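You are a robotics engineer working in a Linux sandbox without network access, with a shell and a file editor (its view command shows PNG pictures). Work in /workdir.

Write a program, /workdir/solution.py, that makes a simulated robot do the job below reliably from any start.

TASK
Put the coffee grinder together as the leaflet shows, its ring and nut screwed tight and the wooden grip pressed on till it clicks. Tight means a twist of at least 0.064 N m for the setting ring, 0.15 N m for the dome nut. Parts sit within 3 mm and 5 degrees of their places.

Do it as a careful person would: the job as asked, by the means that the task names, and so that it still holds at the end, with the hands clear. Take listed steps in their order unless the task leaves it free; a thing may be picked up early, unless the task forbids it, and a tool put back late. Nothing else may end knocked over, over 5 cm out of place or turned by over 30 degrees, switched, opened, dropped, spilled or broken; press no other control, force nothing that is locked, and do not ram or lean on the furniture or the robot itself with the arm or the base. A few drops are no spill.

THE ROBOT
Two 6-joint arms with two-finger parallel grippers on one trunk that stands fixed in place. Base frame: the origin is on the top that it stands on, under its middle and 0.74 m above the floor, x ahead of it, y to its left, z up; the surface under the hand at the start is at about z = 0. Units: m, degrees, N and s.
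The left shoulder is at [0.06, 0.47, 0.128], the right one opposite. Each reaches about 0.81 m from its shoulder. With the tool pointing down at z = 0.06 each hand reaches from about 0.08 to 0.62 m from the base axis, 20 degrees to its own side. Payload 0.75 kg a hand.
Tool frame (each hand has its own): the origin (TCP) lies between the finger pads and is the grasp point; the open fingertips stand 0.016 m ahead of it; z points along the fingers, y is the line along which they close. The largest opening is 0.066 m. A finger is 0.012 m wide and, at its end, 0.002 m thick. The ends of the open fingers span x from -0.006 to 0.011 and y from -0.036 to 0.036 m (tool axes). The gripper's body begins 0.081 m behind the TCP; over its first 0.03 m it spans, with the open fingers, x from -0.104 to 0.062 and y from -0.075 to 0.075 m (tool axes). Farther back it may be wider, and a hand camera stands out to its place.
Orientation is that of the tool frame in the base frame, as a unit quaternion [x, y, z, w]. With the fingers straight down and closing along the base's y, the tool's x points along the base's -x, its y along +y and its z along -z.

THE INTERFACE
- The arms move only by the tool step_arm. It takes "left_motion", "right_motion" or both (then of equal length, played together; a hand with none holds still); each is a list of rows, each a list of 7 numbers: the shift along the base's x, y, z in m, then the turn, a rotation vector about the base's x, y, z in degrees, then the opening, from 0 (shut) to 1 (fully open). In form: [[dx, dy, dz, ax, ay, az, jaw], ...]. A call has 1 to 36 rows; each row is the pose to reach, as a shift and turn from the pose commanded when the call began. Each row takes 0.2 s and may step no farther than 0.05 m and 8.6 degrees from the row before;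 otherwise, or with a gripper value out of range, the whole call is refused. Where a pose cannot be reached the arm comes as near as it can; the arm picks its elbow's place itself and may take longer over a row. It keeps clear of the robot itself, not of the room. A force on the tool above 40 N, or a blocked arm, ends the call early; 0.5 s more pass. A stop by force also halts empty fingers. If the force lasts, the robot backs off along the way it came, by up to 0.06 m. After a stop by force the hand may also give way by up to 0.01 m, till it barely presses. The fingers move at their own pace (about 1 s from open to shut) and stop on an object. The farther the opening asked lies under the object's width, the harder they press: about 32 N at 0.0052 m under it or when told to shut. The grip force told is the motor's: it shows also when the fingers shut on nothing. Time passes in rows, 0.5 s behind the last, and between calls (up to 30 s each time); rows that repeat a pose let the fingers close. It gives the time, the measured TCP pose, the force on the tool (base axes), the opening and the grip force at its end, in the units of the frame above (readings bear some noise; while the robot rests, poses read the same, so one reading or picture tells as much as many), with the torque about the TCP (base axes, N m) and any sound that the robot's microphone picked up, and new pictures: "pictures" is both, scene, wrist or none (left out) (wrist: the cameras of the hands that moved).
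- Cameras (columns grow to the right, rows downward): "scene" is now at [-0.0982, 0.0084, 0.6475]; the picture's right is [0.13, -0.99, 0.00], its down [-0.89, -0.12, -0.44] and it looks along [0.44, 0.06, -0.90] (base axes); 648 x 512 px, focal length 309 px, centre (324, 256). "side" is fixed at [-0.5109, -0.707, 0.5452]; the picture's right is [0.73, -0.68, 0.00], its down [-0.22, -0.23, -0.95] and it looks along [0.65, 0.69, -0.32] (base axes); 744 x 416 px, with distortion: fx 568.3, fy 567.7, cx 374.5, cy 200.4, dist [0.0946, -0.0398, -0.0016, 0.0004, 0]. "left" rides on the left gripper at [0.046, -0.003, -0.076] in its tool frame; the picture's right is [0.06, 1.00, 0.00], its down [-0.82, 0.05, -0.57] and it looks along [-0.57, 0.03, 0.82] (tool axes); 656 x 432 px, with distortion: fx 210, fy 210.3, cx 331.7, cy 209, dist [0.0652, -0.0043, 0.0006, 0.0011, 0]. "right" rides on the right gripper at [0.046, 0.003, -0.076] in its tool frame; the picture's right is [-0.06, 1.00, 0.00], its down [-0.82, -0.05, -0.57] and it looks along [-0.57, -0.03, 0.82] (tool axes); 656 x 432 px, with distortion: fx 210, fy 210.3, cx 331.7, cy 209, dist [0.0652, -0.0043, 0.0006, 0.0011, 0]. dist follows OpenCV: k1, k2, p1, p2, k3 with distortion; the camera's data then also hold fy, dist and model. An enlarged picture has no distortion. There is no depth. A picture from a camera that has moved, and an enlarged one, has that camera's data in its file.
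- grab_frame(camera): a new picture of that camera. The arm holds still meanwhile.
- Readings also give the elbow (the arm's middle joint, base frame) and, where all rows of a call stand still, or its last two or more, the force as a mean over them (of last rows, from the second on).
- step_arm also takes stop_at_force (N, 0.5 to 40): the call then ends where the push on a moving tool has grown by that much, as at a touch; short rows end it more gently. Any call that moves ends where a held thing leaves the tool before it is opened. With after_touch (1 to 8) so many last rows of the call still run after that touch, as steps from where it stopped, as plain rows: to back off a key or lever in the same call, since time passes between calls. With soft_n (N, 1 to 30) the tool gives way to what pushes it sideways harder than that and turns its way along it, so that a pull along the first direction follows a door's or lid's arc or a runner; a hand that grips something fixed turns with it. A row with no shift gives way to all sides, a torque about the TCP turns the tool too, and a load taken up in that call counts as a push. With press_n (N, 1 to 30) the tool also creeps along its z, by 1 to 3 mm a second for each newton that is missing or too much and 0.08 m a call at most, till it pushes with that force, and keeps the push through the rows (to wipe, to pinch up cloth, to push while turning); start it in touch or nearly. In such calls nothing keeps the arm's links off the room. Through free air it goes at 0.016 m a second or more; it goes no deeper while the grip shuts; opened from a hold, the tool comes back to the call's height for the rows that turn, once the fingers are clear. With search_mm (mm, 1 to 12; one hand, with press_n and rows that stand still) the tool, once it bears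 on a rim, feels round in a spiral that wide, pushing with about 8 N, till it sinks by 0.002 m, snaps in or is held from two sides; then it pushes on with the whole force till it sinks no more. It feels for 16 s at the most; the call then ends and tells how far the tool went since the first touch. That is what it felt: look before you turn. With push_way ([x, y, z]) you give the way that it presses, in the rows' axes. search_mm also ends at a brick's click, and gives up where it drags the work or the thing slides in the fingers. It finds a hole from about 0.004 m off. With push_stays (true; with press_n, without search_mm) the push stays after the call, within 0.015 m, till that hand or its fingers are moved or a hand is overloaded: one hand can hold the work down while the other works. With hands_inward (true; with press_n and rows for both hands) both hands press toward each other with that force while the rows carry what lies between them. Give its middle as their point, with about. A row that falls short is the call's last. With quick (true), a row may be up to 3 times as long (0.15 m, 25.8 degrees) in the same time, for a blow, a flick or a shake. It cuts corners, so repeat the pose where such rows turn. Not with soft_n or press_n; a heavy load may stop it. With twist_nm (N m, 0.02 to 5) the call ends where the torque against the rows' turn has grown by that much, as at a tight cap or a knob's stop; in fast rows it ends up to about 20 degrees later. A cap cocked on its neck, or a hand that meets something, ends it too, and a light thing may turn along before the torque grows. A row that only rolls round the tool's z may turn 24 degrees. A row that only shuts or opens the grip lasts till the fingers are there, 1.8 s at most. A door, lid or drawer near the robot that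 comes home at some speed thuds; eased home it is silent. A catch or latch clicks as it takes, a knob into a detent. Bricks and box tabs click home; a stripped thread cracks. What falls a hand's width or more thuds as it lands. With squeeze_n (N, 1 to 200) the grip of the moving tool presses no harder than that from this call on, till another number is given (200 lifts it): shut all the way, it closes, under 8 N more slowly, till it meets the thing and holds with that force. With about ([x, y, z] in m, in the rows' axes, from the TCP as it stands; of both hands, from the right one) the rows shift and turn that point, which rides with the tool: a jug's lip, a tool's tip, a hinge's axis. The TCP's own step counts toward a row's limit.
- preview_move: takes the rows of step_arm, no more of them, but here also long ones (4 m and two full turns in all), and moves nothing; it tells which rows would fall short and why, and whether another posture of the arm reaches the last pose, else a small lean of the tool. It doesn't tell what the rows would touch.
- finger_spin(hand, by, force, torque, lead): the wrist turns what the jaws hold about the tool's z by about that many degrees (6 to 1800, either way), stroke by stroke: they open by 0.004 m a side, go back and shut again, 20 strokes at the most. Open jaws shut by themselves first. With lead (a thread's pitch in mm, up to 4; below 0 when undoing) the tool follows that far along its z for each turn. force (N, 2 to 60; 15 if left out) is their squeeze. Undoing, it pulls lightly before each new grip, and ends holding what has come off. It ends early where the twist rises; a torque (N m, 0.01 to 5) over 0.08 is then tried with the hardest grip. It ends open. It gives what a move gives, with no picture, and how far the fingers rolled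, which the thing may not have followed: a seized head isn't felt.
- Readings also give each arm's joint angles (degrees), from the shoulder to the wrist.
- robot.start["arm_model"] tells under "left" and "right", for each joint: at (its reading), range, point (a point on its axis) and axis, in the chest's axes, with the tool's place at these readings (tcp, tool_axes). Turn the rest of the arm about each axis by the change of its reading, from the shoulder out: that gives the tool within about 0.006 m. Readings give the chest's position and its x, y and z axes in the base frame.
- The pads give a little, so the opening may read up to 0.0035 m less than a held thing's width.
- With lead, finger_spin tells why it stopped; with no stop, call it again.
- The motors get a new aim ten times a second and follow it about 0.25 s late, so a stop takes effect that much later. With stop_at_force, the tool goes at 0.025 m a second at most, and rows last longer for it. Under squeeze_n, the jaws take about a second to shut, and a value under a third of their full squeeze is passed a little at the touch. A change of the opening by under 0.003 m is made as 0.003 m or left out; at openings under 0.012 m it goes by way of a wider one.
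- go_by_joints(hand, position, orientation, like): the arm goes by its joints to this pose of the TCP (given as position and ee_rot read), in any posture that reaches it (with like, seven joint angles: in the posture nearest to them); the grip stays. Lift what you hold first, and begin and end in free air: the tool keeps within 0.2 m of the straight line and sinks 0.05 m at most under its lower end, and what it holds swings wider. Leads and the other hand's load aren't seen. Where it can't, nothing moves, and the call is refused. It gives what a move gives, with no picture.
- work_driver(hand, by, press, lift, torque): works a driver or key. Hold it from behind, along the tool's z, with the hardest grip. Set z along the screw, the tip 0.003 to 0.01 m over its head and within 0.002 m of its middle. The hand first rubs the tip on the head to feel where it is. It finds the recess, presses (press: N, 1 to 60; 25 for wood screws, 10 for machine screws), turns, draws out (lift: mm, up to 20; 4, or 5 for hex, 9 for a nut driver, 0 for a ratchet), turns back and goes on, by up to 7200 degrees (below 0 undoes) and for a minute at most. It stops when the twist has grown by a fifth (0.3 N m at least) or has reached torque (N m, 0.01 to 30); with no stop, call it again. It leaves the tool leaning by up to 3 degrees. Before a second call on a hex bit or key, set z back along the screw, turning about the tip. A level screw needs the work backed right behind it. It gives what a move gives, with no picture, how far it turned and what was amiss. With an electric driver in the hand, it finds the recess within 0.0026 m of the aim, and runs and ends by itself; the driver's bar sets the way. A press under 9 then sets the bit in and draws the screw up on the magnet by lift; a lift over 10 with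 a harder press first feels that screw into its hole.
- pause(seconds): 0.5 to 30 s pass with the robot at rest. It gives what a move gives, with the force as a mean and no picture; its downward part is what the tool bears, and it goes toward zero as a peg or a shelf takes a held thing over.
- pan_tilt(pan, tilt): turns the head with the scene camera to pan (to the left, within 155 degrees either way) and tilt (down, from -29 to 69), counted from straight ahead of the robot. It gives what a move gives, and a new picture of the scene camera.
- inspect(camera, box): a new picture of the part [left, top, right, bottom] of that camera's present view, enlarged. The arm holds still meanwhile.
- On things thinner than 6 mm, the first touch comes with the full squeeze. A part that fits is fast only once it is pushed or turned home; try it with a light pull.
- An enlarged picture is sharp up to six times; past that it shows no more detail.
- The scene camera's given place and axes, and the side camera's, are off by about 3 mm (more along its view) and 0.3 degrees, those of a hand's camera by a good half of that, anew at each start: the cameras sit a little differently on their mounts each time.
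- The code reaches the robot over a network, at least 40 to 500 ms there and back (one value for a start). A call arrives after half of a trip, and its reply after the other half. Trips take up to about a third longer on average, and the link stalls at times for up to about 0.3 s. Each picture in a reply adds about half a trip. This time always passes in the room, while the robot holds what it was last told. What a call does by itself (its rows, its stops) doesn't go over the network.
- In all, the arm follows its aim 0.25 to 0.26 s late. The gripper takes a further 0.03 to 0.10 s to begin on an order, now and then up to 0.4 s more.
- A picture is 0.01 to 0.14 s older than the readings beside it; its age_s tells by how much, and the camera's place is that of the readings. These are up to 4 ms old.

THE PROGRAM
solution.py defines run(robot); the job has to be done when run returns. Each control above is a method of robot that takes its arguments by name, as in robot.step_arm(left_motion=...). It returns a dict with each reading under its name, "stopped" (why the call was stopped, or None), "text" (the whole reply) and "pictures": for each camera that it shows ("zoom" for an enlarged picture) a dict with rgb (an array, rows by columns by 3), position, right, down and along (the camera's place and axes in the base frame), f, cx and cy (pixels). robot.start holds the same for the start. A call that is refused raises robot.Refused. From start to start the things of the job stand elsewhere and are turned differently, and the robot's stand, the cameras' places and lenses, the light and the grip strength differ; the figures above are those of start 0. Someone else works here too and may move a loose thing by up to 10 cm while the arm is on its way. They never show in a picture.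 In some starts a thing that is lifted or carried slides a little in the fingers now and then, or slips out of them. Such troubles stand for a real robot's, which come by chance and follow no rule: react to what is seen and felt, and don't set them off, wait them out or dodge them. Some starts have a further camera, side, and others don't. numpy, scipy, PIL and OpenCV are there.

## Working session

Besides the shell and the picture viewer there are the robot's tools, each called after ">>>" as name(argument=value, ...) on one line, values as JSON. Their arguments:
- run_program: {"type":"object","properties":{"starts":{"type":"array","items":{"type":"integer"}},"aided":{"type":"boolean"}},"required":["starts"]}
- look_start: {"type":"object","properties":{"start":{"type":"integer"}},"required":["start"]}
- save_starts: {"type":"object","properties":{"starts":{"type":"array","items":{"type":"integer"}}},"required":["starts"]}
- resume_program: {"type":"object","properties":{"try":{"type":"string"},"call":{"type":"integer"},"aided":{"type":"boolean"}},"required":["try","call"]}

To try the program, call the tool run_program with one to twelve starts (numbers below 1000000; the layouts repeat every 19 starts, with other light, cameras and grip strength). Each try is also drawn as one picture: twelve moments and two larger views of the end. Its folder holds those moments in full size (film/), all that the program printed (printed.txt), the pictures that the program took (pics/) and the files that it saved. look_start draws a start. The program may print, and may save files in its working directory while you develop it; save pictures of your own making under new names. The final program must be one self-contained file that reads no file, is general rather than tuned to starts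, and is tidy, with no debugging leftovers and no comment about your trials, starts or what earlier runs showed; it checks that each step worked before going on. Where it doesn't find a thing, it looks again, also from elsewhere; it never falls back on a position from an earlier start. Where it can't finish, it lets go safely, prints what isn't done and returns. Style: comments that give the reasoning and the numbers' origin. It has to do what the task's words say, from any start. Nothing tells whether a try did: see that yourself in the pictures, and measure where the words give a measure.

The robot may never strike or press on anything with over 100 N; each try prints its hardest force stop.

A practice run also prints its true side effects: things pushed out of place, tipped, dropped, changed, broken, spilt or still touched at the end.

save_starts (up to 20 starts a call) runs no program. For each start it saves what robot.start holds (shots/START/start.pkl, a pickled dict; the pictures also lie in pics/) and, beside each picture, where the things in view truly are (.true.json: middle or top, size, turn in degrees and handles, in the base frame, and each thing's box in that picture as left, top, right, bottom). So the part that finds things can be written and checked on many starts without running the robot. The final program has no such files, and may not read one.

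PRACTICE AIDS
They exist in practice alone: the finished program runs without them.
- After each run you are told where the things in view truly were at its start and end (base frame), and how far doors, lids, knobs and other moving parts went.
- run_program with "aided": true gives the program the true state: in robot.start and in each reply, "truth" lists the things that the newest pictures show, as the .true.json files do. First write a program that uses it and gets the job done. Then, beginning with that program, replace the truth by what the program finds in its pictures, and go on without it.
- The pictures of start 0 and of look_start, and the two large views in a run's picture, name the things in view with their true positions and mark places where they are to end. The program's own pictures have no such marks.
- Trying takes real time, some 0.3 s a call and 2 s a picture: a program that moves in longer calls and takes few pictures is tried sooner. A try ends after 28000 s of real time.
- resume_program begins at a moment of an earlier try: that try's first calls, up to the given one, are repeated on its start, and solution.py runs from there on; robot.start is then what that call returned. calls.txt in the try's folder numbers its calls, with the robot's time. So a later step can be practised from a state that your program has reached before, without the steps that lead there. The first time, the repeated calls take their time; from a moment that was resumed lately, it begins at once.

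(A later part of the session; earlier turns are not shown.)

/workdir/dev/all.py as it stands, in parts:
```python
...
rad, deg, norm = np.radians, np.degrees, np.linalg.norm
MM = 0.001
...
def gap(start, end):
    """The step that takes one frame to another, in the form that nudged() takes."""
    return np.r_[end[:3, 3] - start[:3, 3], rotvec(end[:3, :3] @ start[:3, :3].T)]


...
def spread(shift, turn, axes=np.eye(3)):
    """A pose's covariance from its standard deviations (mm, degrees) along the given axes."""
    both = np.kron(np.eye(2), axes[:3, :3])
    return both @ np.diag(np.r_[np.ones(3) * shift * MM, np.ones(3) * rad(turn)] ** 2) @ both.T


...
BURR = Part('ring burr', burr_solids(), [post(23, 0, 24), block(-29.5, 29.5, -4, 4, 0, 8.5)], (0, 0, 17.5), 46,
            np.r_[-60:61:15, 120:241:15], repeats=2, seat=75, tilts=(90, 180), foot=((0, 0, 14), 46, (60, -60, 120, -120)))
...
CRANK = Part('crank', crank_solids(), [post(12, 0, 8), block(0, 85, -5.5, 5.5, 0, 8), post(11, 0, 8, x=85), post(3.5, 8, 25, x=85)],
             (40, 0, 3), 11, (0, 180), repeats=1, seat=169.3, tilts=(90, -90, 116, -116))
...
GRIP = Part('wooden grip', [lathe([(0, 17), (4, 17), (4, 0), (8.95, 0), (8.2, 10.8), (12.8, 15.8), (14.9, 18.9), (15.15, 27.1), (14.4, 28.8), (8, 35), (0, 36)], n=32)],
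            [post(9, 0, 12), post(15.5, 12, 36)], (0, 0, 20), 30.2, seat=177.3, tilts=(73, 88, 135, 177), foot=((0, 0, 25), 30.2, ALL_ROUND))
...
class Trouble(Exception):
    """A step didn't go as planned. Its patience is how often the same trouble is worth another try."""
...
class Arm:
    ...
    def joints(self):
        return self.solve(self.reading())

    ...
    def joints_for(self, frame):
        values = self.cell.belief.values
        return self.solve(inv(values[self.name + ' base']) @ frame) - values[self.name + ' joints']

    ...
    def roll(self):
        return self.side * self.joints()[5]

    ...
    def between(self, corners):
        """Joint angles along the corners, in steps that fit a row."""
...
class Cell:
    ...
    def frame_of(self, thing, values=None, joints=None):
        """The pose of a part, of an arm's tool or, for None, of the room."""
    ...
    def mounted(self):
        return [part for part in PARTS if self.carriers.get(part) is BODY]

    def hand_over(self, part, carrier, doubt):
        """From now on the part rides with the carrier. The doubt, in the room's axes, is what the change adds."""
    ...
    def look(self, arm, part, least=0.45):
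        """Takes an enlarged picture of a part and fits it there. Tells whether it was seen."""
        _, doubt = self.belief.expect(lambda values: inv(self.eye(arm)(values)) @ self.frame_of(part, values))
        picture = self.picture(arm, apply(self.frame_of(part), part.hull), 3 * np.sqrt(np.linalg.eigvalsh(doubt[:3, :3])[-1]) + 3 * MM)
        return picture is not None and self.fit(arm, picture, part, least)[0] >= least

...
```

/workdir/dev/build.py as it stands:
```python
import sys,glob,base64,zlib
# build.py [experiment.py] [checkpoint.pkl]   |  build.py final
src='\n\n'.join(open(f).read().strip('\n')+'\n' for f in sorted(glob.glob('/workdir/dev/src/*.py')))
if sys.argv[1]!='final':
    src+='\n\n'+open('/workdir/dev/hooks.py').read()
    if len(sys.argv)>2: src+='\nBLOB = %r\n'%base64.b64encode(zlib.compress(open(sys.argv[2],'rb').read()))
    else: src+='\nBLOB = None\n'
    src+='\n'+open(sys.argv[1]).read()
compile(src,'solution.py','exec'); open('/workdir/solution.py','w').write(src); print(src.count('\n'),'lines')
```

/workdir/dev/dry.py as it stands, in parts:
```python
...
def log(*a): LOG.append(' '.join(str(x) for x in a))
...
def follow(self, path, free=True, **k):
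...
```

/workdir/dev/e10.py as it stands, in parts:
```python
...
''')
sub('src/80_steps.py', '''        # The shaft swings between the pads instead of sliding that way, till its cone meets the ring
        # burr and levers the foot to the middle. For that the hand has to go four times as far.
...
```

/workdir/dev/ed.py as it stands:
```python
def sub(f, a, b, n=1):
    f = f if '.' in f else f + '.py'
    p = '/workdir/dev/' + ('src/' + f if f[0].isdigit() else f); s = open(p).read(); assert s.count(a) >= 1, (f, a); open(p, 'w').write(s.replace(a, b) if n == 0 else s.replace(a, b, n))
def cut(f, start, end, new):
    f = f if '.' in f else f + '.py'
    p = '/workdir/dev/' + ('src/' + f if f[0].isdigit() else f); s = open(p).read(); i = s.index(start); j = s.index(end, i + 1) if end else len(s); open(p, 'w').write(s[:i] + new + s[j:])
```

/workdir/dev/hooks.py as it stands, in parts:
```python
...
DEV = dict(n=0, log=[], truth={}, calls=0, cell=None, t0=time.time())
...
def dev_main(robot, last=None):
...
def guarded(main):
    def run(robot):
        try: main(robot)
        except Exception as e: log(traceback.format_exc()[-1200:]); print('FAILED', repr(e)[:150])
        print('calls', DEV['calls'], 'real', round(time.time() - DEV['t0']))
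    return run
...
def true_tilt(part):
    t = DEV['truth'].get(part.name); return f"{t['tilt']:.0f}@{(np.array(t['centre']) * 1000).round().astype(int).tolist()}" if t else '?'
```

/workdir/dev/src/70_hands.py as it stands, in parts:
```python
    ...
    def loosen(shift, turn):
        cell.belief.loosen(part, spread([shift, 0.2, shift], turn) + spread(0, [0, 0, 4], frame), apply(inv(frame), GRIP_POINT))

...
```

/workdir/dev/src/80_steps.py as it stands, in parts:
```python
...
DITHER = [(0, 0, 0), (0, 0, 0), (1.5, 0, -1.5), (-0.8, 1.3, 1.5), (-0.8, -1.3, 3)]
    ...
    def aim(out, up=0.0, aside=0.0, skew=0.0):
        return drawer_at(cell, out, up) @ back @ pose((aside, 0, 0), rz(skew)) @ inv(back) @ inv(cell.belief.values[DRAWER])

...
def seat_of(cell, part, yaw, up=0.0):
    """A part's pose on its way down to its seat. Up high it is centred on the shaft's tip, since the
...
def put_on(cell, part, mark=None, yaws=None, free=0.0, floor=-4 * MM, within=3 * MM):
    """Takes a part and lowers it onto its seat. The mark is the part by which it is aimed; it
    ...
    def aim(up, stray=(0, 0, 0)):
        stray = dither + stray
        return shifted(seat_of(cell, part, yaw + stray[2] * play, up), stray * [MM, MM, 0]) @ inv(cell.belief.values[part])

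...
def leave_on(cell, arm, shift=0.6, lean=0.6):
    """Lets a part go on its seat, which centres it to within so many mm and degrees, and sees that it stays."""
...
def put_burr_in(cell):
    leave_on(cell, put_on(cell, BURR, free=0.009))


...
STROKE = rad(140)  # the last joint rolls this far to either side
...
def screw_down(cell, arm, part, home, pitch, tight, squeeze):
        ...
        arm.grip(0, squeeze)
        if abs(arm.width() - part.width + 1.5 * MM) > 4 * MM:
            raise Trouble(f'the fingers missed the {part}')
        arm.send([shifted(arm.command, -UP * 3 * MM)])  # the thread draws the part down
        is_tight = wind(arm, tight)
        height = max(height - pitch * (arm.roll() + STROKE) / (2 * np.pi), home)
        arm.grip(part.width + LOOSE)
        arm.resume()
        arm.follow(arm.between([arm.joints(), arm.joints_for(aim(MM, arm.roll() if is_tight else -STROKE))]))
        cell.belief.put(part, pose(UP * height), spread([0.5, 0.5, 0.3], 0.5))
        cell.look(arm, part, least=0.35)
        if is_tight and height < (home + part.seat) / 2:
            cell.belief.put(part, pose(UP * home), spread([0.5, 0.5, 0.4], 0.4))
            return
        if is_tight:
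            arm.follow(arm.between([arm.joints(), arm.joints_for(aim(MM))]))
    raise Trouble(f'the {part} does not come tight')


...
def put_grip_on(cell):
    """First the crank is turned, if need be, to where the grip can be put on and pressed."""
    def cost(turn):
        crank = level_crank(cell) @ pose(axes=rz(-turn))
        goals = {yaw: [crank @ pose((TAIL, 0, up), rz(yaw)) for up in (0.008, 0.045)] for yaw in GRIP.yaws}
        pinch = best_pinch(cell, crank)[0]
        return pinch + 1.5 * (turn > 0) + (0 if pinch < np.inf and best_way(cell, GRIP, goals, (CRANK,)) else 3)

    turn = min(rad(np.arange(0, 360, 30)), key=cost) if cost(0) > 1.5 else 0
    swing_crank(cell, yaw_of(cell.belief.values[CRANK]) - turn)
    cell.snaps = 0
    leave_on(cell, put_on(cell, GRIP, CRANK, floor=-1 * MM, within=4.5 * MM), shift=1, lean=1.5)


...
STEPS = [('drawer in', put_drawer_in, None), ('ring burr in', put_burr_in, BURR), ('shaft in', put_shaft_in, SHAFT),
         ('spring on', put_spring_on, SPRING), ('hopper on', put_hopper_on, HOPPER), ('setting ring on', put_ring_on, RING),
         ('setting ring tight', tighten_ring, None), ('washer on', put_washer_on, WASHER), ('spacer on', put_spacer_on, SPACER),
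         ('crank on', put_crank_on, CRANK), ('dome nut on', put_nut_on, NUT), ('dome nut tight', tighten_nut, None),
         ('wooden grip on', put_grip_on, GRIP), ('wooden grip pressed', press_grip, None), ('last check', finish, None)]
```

```bash
cd /workdir/dev; (python3 dry.py 0 1 2 3 4 5 6 7 8 9 > /tmp/d1.txt 2>&1 &  python3 dry.py 10 11 12 13 14 15 16 17 18 > /tmp/d2.txt 2>&1; wait); cat /tmp/d1.txt /tmp/d2.txt | sed 's/ p[lr][0-9.]*//g; s/ -//g' | cut -c1-330
```

```text
0 (0.35,0.11,-63) body:l0 DRAG(0.31,0.07,177) drawer:l-15 burr:l-30 shaft:r30 spring:r30 hopper:l30 ring:l-15 washer:l15 spacer:r45 crank:l30 nut:l0 grip:l15 SPINnut | 550s cpu 15
1 (0.33,0.19,117) body:l0 DRAG(0.29,0.05,157) drawer:l45 ASIDE(0.12,0.16,180) drawer:l30 burr:l0 shaft:r30 spring:r30 hopper:l30 ring:r30 washer:r30 spacer:l-30 crank:r-15 nut:l15 grip:r45 SPINnut | 603s cpu 25
2 (0.28,0.04,-51) body:l0 DRAG(0.27,0.05,-151) drawer:l15 burr:l0 shaft:r15 spring:r15 hopper:l0 ring:r-30 washer:r15 spacer:l0 crank:r-15 nut:r15 grip:r15 SPINnut | 571s cpu 15
3 (0.22,0.13,-86) body:l0 DRAG(0.21,0.11,-166) drawer:l0 ASIDE(0.20,0.30,-150) drawer:l30 burr:l-30 shaft:r30 spring:r30 hopper:l0 ring:l0 washer:r30 spacer:r45 crank:r-30 nut:r30 grip:l-15 SPINnut | 570s cpu 21
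4 (0.37,0.14,-82) crank:l-30 ASIDE(0.12,0.16,150) spacer:l-15 ASIDE(0.14,0.08,90) body:l0 DRAG(0.27,0.05,178) drawer:l-15 burr:l0 shaft:r15 spring:l0 hopper:l0 ring:l0 washer:r15 spacer:l30 crank:l30 nut:l15 grip:r15 SPINnut | 582s cpu 43
5 (0.32,0.03,-7) body:l0 DRAG(0.23,0.03,153) drawer:l-15 burr:l-15 shaft:r15 spring:r15 hopper:l0 ring:r-30 washer:r15 spacer:r15 crank:r0 nut:l0 grip:l30 SPINnut | 593s cpu 18
6 (0.27,0.02,-100) body:l0 DRAG(0.23,0.03,-160) drawer:l15 burr:l-30 shaft:r15 spring:r15 hopper:l0 ring:l0 washer:r15 spacer:r15 crank:r0 nut:r15 grip:r15 SPINnut | 556s cpu 17
7 (0.26,0.13,-19) body:l0 DRAG(0.21,0.13,1) drawer:l-15 burr:l0 shaft:r30 spring:l0 hopper:l30 ring:l0 washer:l45 spacer:l0 crank:r-30/ nut:r45 grip:r15 SPINnut SPINnut | 557s cpu 15
8 (0.33,0.09,-15) body:l0 DRAG(0.31,0.05,-155) drawer:l15 burr:l0 shaft:r30 spring:r30 hopper:l0 ring:r30 washer:r30 spacer:r30 crank:l15 ASIDE(0.10,0.16,-30) crank:r30 nut:r30 grip:l30 SPINnut | 601s cpu 17
9 (0.32,0.08,-84) body:l0 DRAG(0.33,0.09,-124) drawer:l-15 burr:l0 shaft:r30 spring:r30 hopper:l0 ring:l30 washer:l30 spacer:r30 crank:l15 nut:r30 grip:l15 SPINnut | 559s cpu 13
10 (0.14,0.24,68) crank:r15 ASIDE(0.14,-0.20,120) nut:r-15 ASIDE(0.14,-0.04,60) body:l0 DRAG(0.21,0.09,88) drawer:l-15 burr:l0 shaft:r30 spring:l0 hopper:l0 ring:l0 washer:l0 spacer:l0 crank:r-30 ASIDE(0.14,-0.12,-120) crank:l45 nut:r30 grip:r15 SPINnut | 610s cpu 17
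11 (0.29,0.05,8) body:l0 DRAG(0.31,0.07,-132) drawer:l15/ burr:l0 shaft:r30 spring:r30 hopper:l-15 ring:l0 washer:r30 spacer:l15 crank:l-30 nut:r30 grip:r15 SPINnut | 549s cpu 14
12 (0.20,0.16,-178) body:l0 DRAG(0.21,0.13,-178) drawer:l-15 burr:l0 shaft:r30 spring:l0 hopper:l0 ring:l15 washer:l45 spacer:l0 crank:r15 ASIDE(0.14,-0.02,-60) crank:r-30 nut:l-15 grip:l0 SPINnut | 561s cpu 16
13 (0.33,0.20,119) body:l0 DRAG(0.21,0.15,99) drawer:l45/ burr:l-15 shaft:l15 spring:l0 hopper:l0 ring:l0 washer:l0 spacer:l15 crank:r30 nut:l30 grip:r30 SPINnut | 538s cpu 18
14 (0.18,0.10,118) ring:l0 ASIDE(0.36,-0.02,180) body:l0 DRAG(0.21,0.09,118) drawer:l-15 burr:l0 shaft:r30 spring:l0 hopper:l0 ring:l0 washer:l15 spacer:l15 crank:l45 nut:l0 grip:l0 SPINnut | 540s cpu 11
15 (0.20,0.21,178) spring:l-15 ASIDE(0.14,0.02,-150) ring:r15 ASIDE(0.28,-0.04,-120) body:l0 DRAG(0.21,0.13,178) drawer:l30 burr:l0 shaft:r30 spring:l-15 hopper:l15 ring:l0 washer:l15 spacer:l-15 crank:l15/ nut:l-15 grip:l0 SPINnut | 580s cpu 24
16 (0.20,-0.01,126) body:l0 DRAG(0.21,-0.03,146) drawer:l-15 burr:l0 shaft:r15 spring:r0 hopper:r30 ring:l15 washer:r0 spacer:r0 crank:r0 nut:r0 grip:r15 SPINnut | 545s cpu 13
17 (0.40,0.33,-29) burr:l-30 ASIDE(0.08,0.16,-30) hopper:l-30 ASIDE(0.12,-0.10,-150) ring:r15 ASIDE(0.42,-0.06,0) body:l0 DRAG(0.21,0.07,-169) drawer:l0 ASIDE(0.18,0.26,-60) drawer:l15 burr:l30 shaft:r15 spring:l0 hopper:l30 ring:r15 washer:r15 spacer:l0 crank:r15 nut:l0 grip:l-30 SPINnut | 679s cpu 64
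18 (0.31,0.08,34) body:l0 DRAG(0.29,0.05,-146) drawer:l30/ burr:l0 shaft:r30 spring:r30 hopper:l15 ring:l0 washer:r15 spacer:r30 crank:r15 nut:r30 grip:r30 SPINnut | 554s cpu 19
```

```bash
cd /workdir/dev; for s in 146 134; do grep -n -B14 -A3 "TROUBLE" ../runs/035_start$s/log.txt | grep -A17 -B17 "not on its seat\|cannot go straight\|missed the dome" | cut -c1-170 | head -64; echo; done | head -130
```

```text
504-[370|661]   move r n=35 at [ 233.2 -673.6  300.4] miss [0.9 1.  2. ] [0.2 0.1 0.6] F [1.5, -0.6, -1.9] w 0.0
505-[370|661] -- survey
--
743-[585|1101]   move r n=1 at [318.1  14.2 175.5] miss [-0.5  0.8 -1. ] [ 0.1 -0.2  0.1] F [3.8, 6.7, 3.3] w 11.2
744-[586|1102]   move r n=1 at [317.8  13.1 174.8] miss [-0.7 -0.2  0.9] [0.  0.1 0.1] F [-3.4, -6.1, -4.6] w 11.2
745-[586|1102]    lowered to -0.1
746-[587|1102]   fit right crank 0.70 chi 11 sd 2.3 d [-0.1  1.5 -5.9] [ 8.7 -0.6 -0.3] f0587_2_r_crank.jpg
747-[588|1105]   move r n=3 at [317.4  13.1 188.3] miss [-1.2  0.1  1.3] [0.1 0.  0. ] F [-0.1, 0.7, 0.5] w 11.2
748-[589|1105]   fit right crank 0.73 chi 0 sd 2.3 d [-0.   0.8 -1. ] [ 1.3 -0.  -0. ] f0589_3_r_crank.jpg
749-[590|1105]   fit right grinder body 0.93 chi 0 sd 0.6 d [-0.  -0.2 -0.2] [-0. -0.  0.] f0590_4_r_body.jpg
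750-[591|1105]   fit right burr shaft 0.72 chi 0 sd 0.4 d [-0.2 -0.  -0.1] [ 0.1 -0.   0.1] f0591_5_r_shaft.jpg
751-[592|1108]   move r n=1 at [317.1  12.9 189.8] miss [-1.2 -0.5  3.2] [ 0.4 -0.2  0.2] F [-5.0, -8.9, -4.7] w 11.2
752-[593|1110]   move r n=1 at [317.2  13.  189.5] miss [-1.1 -0.3  2.9] [ 0.3 -0.2  0.2] F [-3.5, -6.9, -4.8] w 11.2
753-[594|1111]   move r n=1 at [318.2  14.6 176. ] miss [  0.1   1.6 -10.6] [-0.9  0.5 -0. ] F [5.6, 8.7, 2.9] w 11.6
754-[595|1113]   move r n=1 at [317.7  14.  178.6] miss [-0.4  1.  -8. ] [-0.6  0.5 -0. ] F [-0.9, -2.8, -3.7] w 11.2
755-[596|1114]   move r n=1 at [316.5  11.8 199.3] miss [-1.8 -1.8 12.7] [ 1.1 -0.5  0.3] F [-0.6, -1.4, -0.3] w 11.2
756-[596|1114] -- lower right hand
757:[596|1114] TROUBLE the right hand cannot go straight there
758-[596|1114] -- back_off
759-[596|1114] -- lift_clear right hand
760-[596|1114]    width 11.2
761:[596|1114] TROUBLE the right hand cannot go straight there
762-[598|1127]   move r n=29 at [ 232.4 -676.3  296.4] miss [ 0.2 -0.5 -2.2] [ 0.2 -0.4 -0.1] F [0.4, -0.2, -2.4] w 11.2
763-[598|1127] -- survey
764-[601|1129]   fit scene grinder body 0.82 chi 0 sd 1.0 d [ 0.3 -0.1  0.2] [ 0.  -0.1 -0.1] f0601_6_s_body.jpg
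--
804-[640|1221]   move r n=1 at [318.2  13.7 197.4] miss [-0.4 -0.5 -0. ] [ 0.3 -0.3 -0. ] F [4.0, 7.0, 2.1] w 11.2
805-[640|1221] -- lower right hand
806-[641|1222]   move r n=1 at [317.6  13.5 188.6] miss [-0.8 -0.6 -3.9] [-0.2  0.2  0.2] F [1.0, 2.7, -1.9] w 11.2
807-[642|1224]   move r n=1 at [318.4  14.1 185.5] miss [-0. -0. -2.] [-0.1  0.1  0.2] F [-1.9, -4.5, -4.2] w 11.2
808-[643|1226]   move r n=1 at [318.2  14.3 180.3] miss [-0.3  0.2 -2.2] [-0.   0.1  0.1] F [-2.4, -3.0, -4.4] w 11.2
809-[644|1227]   move r n=1 at [318.   13.7 175.8] miss [-0.5 -0.5 -1.7] [-0.  -0.1  0. ] F [0.4, 0.2, -2.9] w 11.2
810-[645|1229]   move r n=1 at [317.7  13.4 171.9] miss [-0.8 -0.7 -1.7] [-0.2  0.2  0.2] F [-2.1, -3.2, -5.9] w 11.2
811-[645|1229]    lowered to -2.7
812-[646|1229]   fit right crank 0.38 chi 6 sd 2.5 d [-0.4  0.8 -2.9] [-4.4 -0.2  0.4] f0646_9_r_crank.jpg
813-[647|1229]   fit right crank 0.67 chi 2 sd 5.5 d [-0.   6.3 -4.7] [-10.9   0.3   0.4] f0647_0_r_crank.jpg
814-[648|1232]   move r n=3 at [317.8  13.2 186.3] miss [-0.8 -0.8  1. ] [0.2 0.1 0.2] F [2.9, 7.0, 2.8] w 11.2
815-[649|1232]   fit right crank 0.71 chi 0 sd 2.5 d [-0.  -0.1  0.1] [ 0.1 -0.   0. ] f0649_1_r_crank.jpg
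816-[650|1232]   fit right grinder body 0.90 chi 3 sd 0.6 d [-0.3  0.3  0.3] [-0.2 -0.   0.1] f0650_2_r_body.jpg
817-[651|1232]   fit right burr shaft 0.56 chi 0 sd 0.4 d [ 0.  0. -0.] [ 0.   2.8 -3.2] f0651_3_r_shaft.jpg
818:[651|1232] TROUBLE the right hand cannot go straight there
819-[651|1232] -- back_off
820-[651|1232] -- lift_clear right hand
821-[651|1232]    width 11.2
822:[651|1232] TROUBLE the right hand cannot go straight there
823-[653|1247]   move r n=30 at [ 230.8 -673.1  300.1] miss [-0.9  2.2  1.8] [-0.2 -0.5  0.6] F [0.7, 1.3, -4.2] w 11.6
824-[653|1247] -- survey
825-[656|1248]   fit scene grinder body 0.81 chi 0 sd 1.0 d [0.3 0.1 0.1] [ 0.  -0.1 -0.1] f0656_4_s_body.jpg
--
846-[677|1303]    grasp lean 45 facing -180
847-[679|1313]   move l n=26 at [238.4 677.9 298.6] miss [ 1.8  0.4 -0.2] [-0.   0.1 -0.1] F [2.8, 2.4, 3.0] w 66.0
848-[682|1327]   move r n=41 at [ 119.4 -174.8   54.8] miss [ 0.8  2.1 -0.3] [-0.1 -0.1  0.2] F [-0.3, -0.2, -0.2] w 27.2
849-[683|1327]   fit right crank 0.79 chi 1 sd 3.7 d [ 1.  -0.3 -0.3] [ 0.1  0.3 -0.1] f0683_1_r_crank.jpg
850-[684|1330]   move r n=2 at [ 118.1 -177.2   33.3] miss [-0.8  0.5  0.3] [-0.1 -0.1  0.1] F [-0.6, 0.4, -0.1] w 27.2
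851-[685|1330]   fit right crank 0.65 chi 2 sd 0.3 d [ 0.2 -0.1  0.1] [ 0.1 -0.2 -0. ] f0685_2_r_crank.jpg
852-[686|1332]   move r n=2 at [ 118.4 -178.    10.1] miss [-0.5 -0.1  0.6] [ 0.1 -0.2  0.1] F [-1.6, -2.6, -0.4] w 27.2
853-[687|1333]   move r n=1 at [ 120.1 -175.8    7.4] miss [ 1.3  2.  -0.1] [ 0.  -0.1  0.1] F [1.4, 1.8, 0.0] w 27.2
854-[688|1335]   move r n=1 at [ 118.8 -178.2    6.2] miss [ 0.1 -0.5 -1.4] [ 0.   0.3 -0.2] F [-1.7, -0.7, 0.8] w 27.2
855-[689|1336]   move r n=1 at [ 118.9 -179.1    6.7] miss [ 0.1 -1.2 -0.9] [-0.4  0.1  0.3] F [-0.3, 0.4, -1.5] w 27.2
856-[690|1338] crank: believed [  78.8 -178.6    0.2] yaw 0.4 lean 0.1 | true(690) [  78.1 -180.     0. ] yaw 0.0 tilt 0 top 0.025
857-[690|1338] -- lift_clear right hand
858-[690|1338]    width 11.2
--
862-[695|1355]   move r n=41 at [ 232.3 -674.1  297.1] miss [ 0.7  0.6 -1.1] [-0.2  0.1 -0.3] F [1.1, -0.5, 0.1] w 0.0
```

```bash
cd /workdir/dev; grep -n "TROUBLE" ../runs/035_start146/log.txt ../runs/035_start134/log.txt | cut -c1-150; n=$(grep -n "missed the dome" ../runs/035_start134/log.txt | head -1 | cut -d: -f1); sed -n "$((n-16)),$((n))p" ../runs/035_start134/log.txt | cut -c1-150;  n=$(grep -n "TROUBLE.*not on its seat" ../runs/035_start146/log.txt | head -1 | cut -d: -f1); echo; sed -n "$((n-22)),$((n))p" ../runs/035_start146/log.txt | cut -c1-150
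```

```text
../runs/035_start146/log.txt:213:[167|260] TROUBLE the ring burr has slipped out of the fingers
../runs/035_start134/log.txt:167:[97|181] TROUBLE the grounds drawer has slipped out of the fingers
../runs/035_start134/log.txt:267:[183|322] TROUBLE the ring burr has slipped out of the fingers
../runs/035_start134/log.txt:502:[367|648] TROUBLE the setting ring has slipped out of the fingers
../runs/035_start134/log.txt:757:[596|1114] TROUBLE the right hand cannot go straight there
../runs/035_start134/log.txt:761:[596|1114] TROUBLE the right hand cannot go straight there
../runs/035_start134/log.txt:818:[651|1232] TROUBLE the right hand cannot go straight there
../runs/035_start134/log.txt:822:[651|1232] TROUBLE the right hand cannot go straight there
../runs/035_start134/log.txt:860:[691|1340] TROUBLE the crank has slipped out of the fingers
../runs/035_start134/log.txt:1078:[897|1830] TROUBLE the fingers missed the dome nut
[878|1785]   fit left dome nut 0.62 chi 5 sd 0.5 d [-0.7  0.9  0.3] [0.2 0.1 0.1] f0878_7_l_nut.jpg
[879|1787]   move l n=1 at [303.1  48.9 184.3] miss [0.3 0.7 1.8] [-0.  -0.1 -0. ] F [-1.0, 2.4, -1.7] w 35.4
[880|1788]   move l n=1 at [302.3  48.3 183.8] miss [-0.5  0.1  1.3] [-0.  -0.1 -0. ] F [2.4, -3.2, 1.5] w 35.4
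[881|1790]   move l n=1 at [302.7  49.8 181.3] miss [-0.1  1.5 -1.2] [0.3 0.1 0.1] F [-1.6, 4.0, -3.6] w 35.4
[882|1792]   move l n=1 at [302.5  49.6 183.7] miss [-0.2  1.3  1.2] [0.2 0.2 0.1] F [-1.7, 3.7, -3.1] w 35.4
[883|1793]   move l n=1 at [302.2  49.3 184.1] miss [-0.5  1.   1.6] [ 0.2  0.2 -0. ] F [-0.8, 1.3, -1.6] w 35.4
[885|1796] -- wind left hand
[887|1808]   turn 280 -> 139.1 lag 0.64 T 0.12 F [1.7, -5.1, 8.8] at [302.5  50.4 183.1] w 23.5 23.9
[887|1808]    not tight 139
[890|1819]   move l n=35 at [287.   36.3 179.5] miss [-15.3 -11.8  -4.2] [-0.8  1.4 -2.9] F [-3.2, -15.3, 5.0] w 34.3
[891|1819]   fit left dome nut 0.14 chi 7 sd 0.5 d [-1.3  0.4  0.1] [0.1 0.2 0.2] f0891_8_l_nut.jpg
[892|1821]   move l n=2 at [286.4  37.9 179.8] miss [-15.4  -9.4  -1.9] [-1.1  1.3 -2.4] F [-1.6, -18.7, 4.6] w 34.7
[893|1823]   move l n=1 at [288.   38.9 180.7] miss [-13.8  -8.5  -1. ] [-1.   1.2 -2.3] F [-3.8, -12.0, -2.4] w 34.3
[894|1824]   move l n=1 at [288.5  39.4 181. ] miss [-13.3  -8.   -0.7] [-1.   1.1 -1.9] F [-6.0, -9.1, -2.8] w 34.7
[895|1826]   move l n=1 at [289.1  39.9 181.3] miss [-12.8  -7.5  -0.4] [-0.9  1.  -1.7] F [-7.7, -9.1, -3.9] w 34.7
[896|1828]   move l n=1 at [290.2  41.2 182.6] miss [-11.7  -6.3   0.9] [-0.6  0.8 -1.5] F [-5.4, -9.5, -3.3] w 34.7
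[897|1830] TROUBLE the fingers missed the dome nut
sed: invalid option -- '2'
Usage: sed [OPTION]... {script-only-if-no-other-script} [input-file]...

  -n, --quiet, --silent
                 suppress automatic printing of pattern space
      --debug
                 annotate program execution
  -e script, --expression=script
                 add the script to the commands to be executed
  -f script-file, --file=script-file
                 add the contents of script-file to the commands to be executed
  --follow-symlinks
                 follow symlinks when processing in place
  -i[SUFFIX], --in-place[=SUFFIX]
                 edit files in place (makes backup if SUFFIX supplied)
  -l N, --line-length=N
                 specify the desired line-wrap length for the 'l' command
  --posix
                 disable all GNU extensions.
  -E, -r, --regexp-extended
                 use extended regular expressions in the script
                 (for portability use POSIX -E).
  -s, --separate
                 consider files as separate rather than as a single,
                 continuous long stream.
      --sandbox
                 operate in sandbox mode (disable e/r/w commands).
  -u, --unbuffered
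                 load minimal amounts of data from the input files and flush
                 the output buffers more often
  -z, --null-data
                 separate lines by NUL characters
      --help     display this help and exit
      --version  output version information and exit

If no -e, --expression, -f, or --file option is given, then the first
non-option argument is taken as the sed script to interpret.  All
remaining arguments are names of input files; if no input files are
specified, then the standard input is read.

GNU sed home page: <https://www.gnu.org/software/sed/>.
General help using GNU software: <https://www.gnu.org/gethelp/>.
```

```bash
cd /workdir/dev; cat ../runs/035_start146/printed.txt | head; grep -l "not on its seat" ../runs/035_start*/log.txt ../runs/035_start*/printed.txt; grep -n "def between" -A12 src/50_arm.py; for f in $(grep -l "not on its seat" ../runs/035_start*/log.txt); do n=$(grep -n "not on its seat" $f | head -1 | cut -d: -f1); sed -n "$((n-22)),$((n+2))p" $f | cut -c1-150; done
```

```text
Trouble: the ring burr has slipped out of the fingers.
Trouble: the wooden grip is not on its seat.
calls 972 real 4248
../runs/035_start146/printed.txt
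../runs/035_start165/printed.txt
256:    def between(self, corners):
257-        """Joint angles along the corners, in steps that fit a row."""
258-        path = []
259-        for a, b in zip(corners, corners[1:]):
260-            marks = [self.links(q)[1] for q in np.linspace(a, b, 7)]
261-            steps = np.array([gap(*pair) for pair in zip(marks, marks[1:])])
262-            count = int(6 * max(norm(steps[:, :3], axis=1).max() / 0.042, norm(steps[:, 3:], axis=1).max() / rad(8))) + 1
263-            path += list(np.linspace(a, b, count + 1)[1:]) if np.abs(a - b).max() > 1e-6 else []
264-        return path or [corners[-1]]
265-
266-    def detour(self, start, goal, spare):
267-        """Grows a tree of free moves from either end, toward postures picked by chance, till the two meet."""
268-        trees = [[start]], [[goal]]
```

```bash
cd /workdir/dev; awk '/===== wooden grip on/{f=1} f' ../runs/035_start146/log.txt | cut -c1-150 | grep -v "fit scene" | head -60
```

```text
[658|1162] ===== wooden grip on
[658|1162] -- put_on wooden grip crank
[658|1162] -- close_on right hand wooden grip
[658|1162]    grasp lean -30 facing 46
[660|1170]   move l n=19 at [239.4 672.1 299.6] miss [-0.3  0.2  0.8] [ 0.3 -0.1  0.1] F [0.8, 0.2, 0.1] w 35.2
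[662|1184]   move r n=26 at [ 280.6 -170.5   64.2] miss [-6.4  3.5 -0.9] [ 0.3 -0.2  0.1] F [2.2, 2.4, 1.0] w 46.2
[663|1184]   fit right wooden grip 0.97 chi 8 sd 1.6 d [ 0.3  0.7 -1.6] [ 0.1  0.2 -2.3] f0663_5_r_grip.jpg
[664|1186]   move r n=2 at [ 284.6 -172.6   41.4] miss [-2.8  1.  -2.1] [-0.   0.   0.1] F [1.5, 2.7, 0.0] w 46.2
[665|1186]   fit right wooden grip 0.97 chi 1 sd 0.3 d [-0.1  0.  -0.4] [ 0.   0.  -0.4] f0665_6_r_grip.jpg
[666|1188]   move r n=2 at [ 285.8 -172.8   23.7] miss [-1.6  0.9 -1. ] [-0.   0.   0.1] F [2.8, 2.2, -0.3] w 46.2
[667|1189]   move r n=1 at [ 286.3 -172.9   21.2] miss [-1.1  0.8 -1.5] [ 0.1 -0.   0.1] F [3.3, 2.6, 0.0] w 46.2
[668|1191]   move r n=1 at [ 287.  -173.5   21.2] miss [-0.5  0.2 -1.5] [ 0.  -0.2 -0. ] F [2.8, 3.8, 0.5] w 46.2
[669|1192]   move r n=1 at [ 286.7 -173.    21.1] miss [-0.7  0.7 -1.5] [ 0.2 -0.   0. ] F [0.2, 1.0, -1.2] w 46.2
[670|1194]   move r n=1 at [ 286.7 -173.1   21.3] miss [-0.7  0.6 -1.3] [ 0.2 -0.   0. ] F [0.2, 0.0, -0.7] w 46.2
[671|1195]   move r n=1 at [ 286.7 -173.1   21.4] miss [-0.7  0.6 -1.2] [ 0.2 -0.   0. ] F [3.6, 3.8, -0.2] w 46.2
[672|1196] wooden grip: believed [ 286.7 -173.1    0.6] yaw 3.5 lean 0.0 | true(672) [ 290. -173.    0.] yaw 72.0 tilt 0 top 0.036
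[672|1196] -- lift_clear right hand
[672|1196]    width 29.1
[673|1199]   move r n=4 at [ 285.4 -174.5   54.1] miss [-1.2 -1.4  0.6] [ 0.  -0.1 -0. ] F [-2.3, -4.8, -2.5] w 29.1
[674|1199]   fit right wooden grip 0.89 chi 0 sd 1.5 d [ 0.1 -0.  -0. ] [ 0.2  0.  -0.5] f0674_7_r_grip.jpg
[676|1206]   move r n=19 at [206.3  51.8 230.6] miss [ 0.1 -0.  -2.1] [-1.4  0.2  1.2] F [0.2, 0.6, -1.2] w 29.1
[677|1206]   fit right wooden grip 0.87 chi 0 sd 1.5 d [ 0.  -0.3  0.3] [ 0.8  0.1 -0.1] f0677_8_r_grip.jpg
[678|1206]   fit right grinder body 0.89 chi 3 sd 0.4 d [-0.3  0.2 -0.1] [ 0.1  0.1 -0. ] f0678_9_r_body.jpg
[678|1206] -- see_crank right hand
[679|1206]   fit right crank 0.61 chi 1 sd 0.7 d [-0.4  0.   0.1] [ 0.3 -0.5  5.6] f0679_0_r_crank.jpg
[679|1206] crank: believed [215.6 149.9 169.2] yaw -107.8 lean 0.2 | true(679) [218.9 149.8 170. ] yaw -108.0 tilt 0 top 0.195
[680|1208]   move r n=3 at [190.4  68.3 217. ] miss [ 1.1 -0.7 -3.7] [-1.5  0.5  0.7] F [2.7, 5.0, 1.6] w 29.1
[681|1210]   move r n=1 at [189.8  67.9 218. ] miss [ 0.5 -1.1 -2.8] [-1.2  0.3  0.5] F [2.8, 5.5, 2.1] w 29.1
[682|1211]   move r n=1 at [188.3  67.8 219.6] miss [-1.  -1.2 -1.2] [-1.   0.3  0.7] F [-2.4, -3.6, -3.4] w 29.1
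[683|1213]   move r n=1 at [189.6  66.8 220.3] miss [ 0.3 -2.2 -0.5] [-1.2  0.3  0.5] F [-2.5, -4.7, -4.0] w 29.1
[684|1214]   move r n=1 at [188.5  68.1 220.8] miss [-0.8 -1.  -0.1] [-0.7  0.2  0.6] F [2.7, 6.0, 2.3] w 29.1
[684|1214] -- lower right hand
[685|1216]   move r n=1 at [188.1  66.5 218.6] miss [-1.2 -2.6  3. ] [-0.7  0.1  0.4] F [-2.7, -6.1, -3.8] w 29.1
[686|1217]   move r n=2 at [187.8  66.1 216.3] miss [-1.6 -3.   5.5] [-0.1 -0.   0.4] F [-2.8, -5.1, -1.6] w 29.1
[686|1217]    lowered to 18.1
[687|1221]   move r n=13 at [190.9  67.9 215. ] miss [ 0.2 -2.   1.9] [-0.8  0.3  0.5] F [-0.6, -2.6, -2.4] w 29.1
[687|1221] -- lower right hand
[688|1223]   move r n=1 at [187.7  67.3 212.3] miss [-1.7 -1.8  2.4] [-0.5 -0.   0.3] F [-0.8, -1.1, -1.1] w 29.1
[689|1224]   move r n=2 at [188.9  67.  205.7] miss [-0.4 -2.1  0.8] [-0.4  0.3  0.4] F [-2.0, -4.0, -3.5] w 29.1
[690|1226]   move r n=2 at [187.8  66.8 201.7] miss [-1.6 -2.2  1.9] [-0.7  0.   0.3] F [-2.2, -3.7, -3.7] w 29.1
[691|1227]   move r n=1 at [188.6  66.4 199.2] miss [-0.7 -2.6  2.1] [-0.8  0.2  0.3] F [-2.8, -3.7, -2.7] w 29.1
[691|1227]    lowered to 1.0
[692|1227]   fit right wooden grip 0.94 chi 0 sd 1.6 d [ 0.  -0.4 -0.1] [ 0.9  0.1 -0.2] f0692_1_r_grip.jpg
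[692|1227] wooden grip: believed [188.5  66.3 178. ] yaw -104.5 lean 0.5 | true(692) [192.  66. 176.] yaw -37.0 tilt 2 top 0.214
[693|1229]   >> step_arm None heard: thud
[694|1231]   move r n=2 at [188.1  64.3 228. ] miss [-0.6 -2.3  2.3] [-0.8 -0.1  0.7] F [-2.9, -5.3, -4.4] w 39.0
[695|1231]   fit right wooden grip 0.10 chi 10 sd 1.0 d [-2.1 -2.  -0.5] [-1.7  1.6  0.6] f0695_2_r_grip.jpg
[696|1231] -- back_off
[698|1241]   move r n=31 at [ 211.9 -676.7  297.7] miss [-10.8   7.   -0.4] [-1.  -0.5 -0.1] F [-1.4, 2.0, -2.9] w 39.0
[698|1241] -- survey
[702|1242] -- see_crank
[703|1242] crank: believed [215.7 149.  169.2] yaw -118.1 lean 0.5 | true(703) [217.7 149.  169. ] yaw -118.0 tilt 1 top 0.195
[715|1242] -- look_closely
[715|1242]    place [176.  74. 196.] {wooden grip}
[717|1258]   move l n=22 at [176.2 122.5 266. ] miss [ 0.6 -0.5 -0.5] [ 0.1 -0.  -0. ] F [-1.0, 0.5, -1.8] w 65.9
[718|1258] -- look_closely
[718|1258]    place [190.  69.  10.] {wooden grip}
[720|1265]   move l n=22 at [239.3 671.1 299.3] miss [-0.2 -0.6  0.4] [ 0.  -0.1  0.1] F [-1.5, -0.4, 0.0] w 65.9
[722|1277]   move r n=35 at [210.5  27.7  81.4] miss [-3.7  0.9  1.2] [ 1.3  0.1 -0.3] F [3.3, 4.4, -0.7] w 65.9
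[726|1292]   move r n=36 at [ 215.1 -679.1  300.1] miss [-7.6  4.6  2. ] [-1.  -0.4 -0.3] F [0.7, -1.0, 0.2] w 65.9
```

```bash
cd /workdir/dev; grep -n "def dev_main" -A32 hooks.py | cut -c1-220; cat y1.py; grep -n "def true_tilt" -A5 hooks.py | cut -c1-200
```

```text
108:def dev_main(robot, last=None):
109-    if BLOB: cell, done = restore(robot, BLOB)
110-    else:
111-        cell, done = Cell(robot), 0; DEV['cell'] = cell
112-        for t in robot.start.get('truth') or []: DEV['truth'][t['name']] = dict(t, at=0)
113-        for arm in cell.arms: cell.learn_mount(arm)
114-    for k, (name, step, part) in enumerate([('survey', survey, None), ('prepare', lambda cell: None, None)] + STEPS):
115-        if k < done: continue
116-        log('=====', name); attempt(cell, step, part)
117-        if k == 1: calib(cell)
118-        if k > 1: tell(cell, *cell.mounted()[-1:])
119-        checkpoint(cell, '%02d' % (k + 1), k + 1)
120-        if name == last: break
121-    return cell
122-def calib(cell):
123-    for a in cell.arms:
124-        v = cell.belief.values; sd = np.sqrt(np.diag(cell.belief.expect(lambda x: a.tool(None, x))[1]))
125-        log(a.name, 'dq', deg(v[a.name + ' joints']), 'base', v[a.name + ' base'][:3, 3] * 1000, 'cam', gap(a.mount, v[a.name + ' camera'])[:3] * 1000, 'sd', sd[:3] * 1000, deg(sd[3:]), 'trim', deg(a.trim).ravel())
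126-_follow = Arm.follow
127-def follow(self, path, *a, **k):
128-    r = _follow(self, path, *a, **k); g = gap(self.links(path[-1])[1], self.reading())
129-    log(f"  move {self.name[0]} n={len(path)} at {(apply(self.tool(), GRIP_POINT) * 1000).round(1)} miss {(g[:3] * 1000).round(1)} {deg(g[3:]).round(1)} F {self.cell.readings[self.name + '_contact_force']} w {self.wi
130-    return r
131-Arm.follow = follow
132-def guarded(main):
133-    def run(robot):
134-        try: main(robot)
135-        except Exception as e: log(traceback.format_exc()[-1200:]); print('FAILED', repr(e)[:150])
136-        print('calls', DEV['calls'], 'real', round(time.time() - DEV['t0']))
137-    return run
138-_step_call = Cell.call
139-def call(self, name, **k):
140-    if name == 'step_arm' and DEV.get('drop') and any(a.load for a in self.arms):
run = guarded(dev_main)
148:def true_tilt(part):
149-    t = DEV['truth'].get(part.name); return f"{t['tilt']:.0f}@{(np.array(t['centre']) * 1000).round().astype(int).tolist()}" if t else '?'
```

```bash
cd /workdir/dev; cat > e11.py <<'E'
from ed import *
sub('80_steps.py', '''    leave_on(cell, put_on(cell, GRIP, CRANK, floor=-1 * MM, within=4.5 * MM), shift=1, lean=1.5)
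''', '''    arm = put_on(cell, GRIP, CRANK, floor=-1 * MM, within=4.5 * MM)
    cell.belief.loosen(CRANK, spread(0, [0, 0, 8]))  # a grip that misses the pin pushes it aside, by 12 mm
    if not cell.snaps and cell.look(arm, CRANK) and norm(gap(cell.frame_of(GRIP), seat_of(cell, GRIP, 0))[:2]) > 7 * MM:
        raise Trouble('the grip has gone down beside the pin')
    leave_on(cell, arm, shift=1, lean=1.5)
''')
sub('80_steps.py', '''        arm.follow(arm.between([arm.joints(), arm.joints_for(aim(MM, arm.roll() if is_tight else -STROKE))]))
''', '''        # The open fingers roll back a little higher, since the hand sags meanwhile and might catch the crank.
        rolls = [arm.roll()] + [-STROKE] * (not is_tight)
        arm.follow(arm.between([arm.joints()] + [arm.joints_for(aim(3 * MM, roll)) for roll in rolls]))
''')
sub('80_steps.py', "arm.follow(arm.between([arm.joints(), arm.joints_for(aim(MM))]))", "arm.follow(arm.between([arm.joints(), arm.joints_for(aim(3 * MM))]))")
E
python3 e11.py; cat > y8.py <<'E'
def note(s):
    with open('sum.txt', 'a') as f: f.write(s + '\n')
_leave = leave_on
def main(robot):
    rng = np.random.default_rng(int(abs(robot.start['left_position'][0]) * 1e5 + abs(robot.start['right_position'][1]) * 1e7))
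    def report(tag, part, n0, t0, cell):
        L = DEV['log'][n0:]
        note(f"{tag} {np.round(DITHER[0], 1)} {true_tilt(part)} low {[l.split('lowered to')[-1].strip() for l in L if 'lowered to' in l]} troubles {[l.split('TROUBLE')[-1].strip()[:40] for l in L if 'TROUBLE' in l]} {cell.readings['t'] - t0:.0f}s")
    def burr(cell):
        while burr.k < 4:
            k = burr.k; burr.k += 1; a = rng.uniform(0, 2 * np.pi)
            if BURR in cell.mounted(): cell.hand_over(BURR, None, spread(0, 0))
            DITHER[0] = (0, 0, 0) if k == 0 else (1.2 * np.cos(a), 1.2 * np.sin(a), rng.choice([-1, 1]) * rng.uniform(0.8, 1.8))
            n0, t0 = len(DEV['log']), cell.readings['t']
            log('===== burr', k, np.round(DITHER[0], 1))
            try: put_burr_in(cell)
            finally: report('burr', BURR, n0, t0, cell); DITHER[0] = (0, 0, 0)
        if BURR not in cell.mounted(): put_burr_in(cell)
    burr.k = 0
    def grip(cell):
        a = rng.uniform(0, 2 * np.pi); n0, t0 = len(DEV['log']), cell.readings['t']
        DITHER[0] = (4 * np.cos(a), 4 * np.sin(a), 0) if not grip.k else (0, 0, 0); grip.k = 1
        try: put_grip_on(cell)
        finally: report('grip', GRIP, n0, t0, cell); DITHER[0] = (0, 0, 0)
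    grip.k = 0
    STEPS[1] = (STEPS[1][0], burr, BURR); STEPS[12] = (STEPS[12][0], grip, GRIP)
    dev_main(robot)
run = guarded(main)
E
python3 build.py y8.py; python3 dry.py 7 | cut -c1-100
```

```text
2812 lines
7 (0.26,0.13,-19) body:l0 DRAG(0.21,0.13,1) drawer:l-15 burr:l0 shaft:r30 spring:l0 hopper:l30 ring:
```

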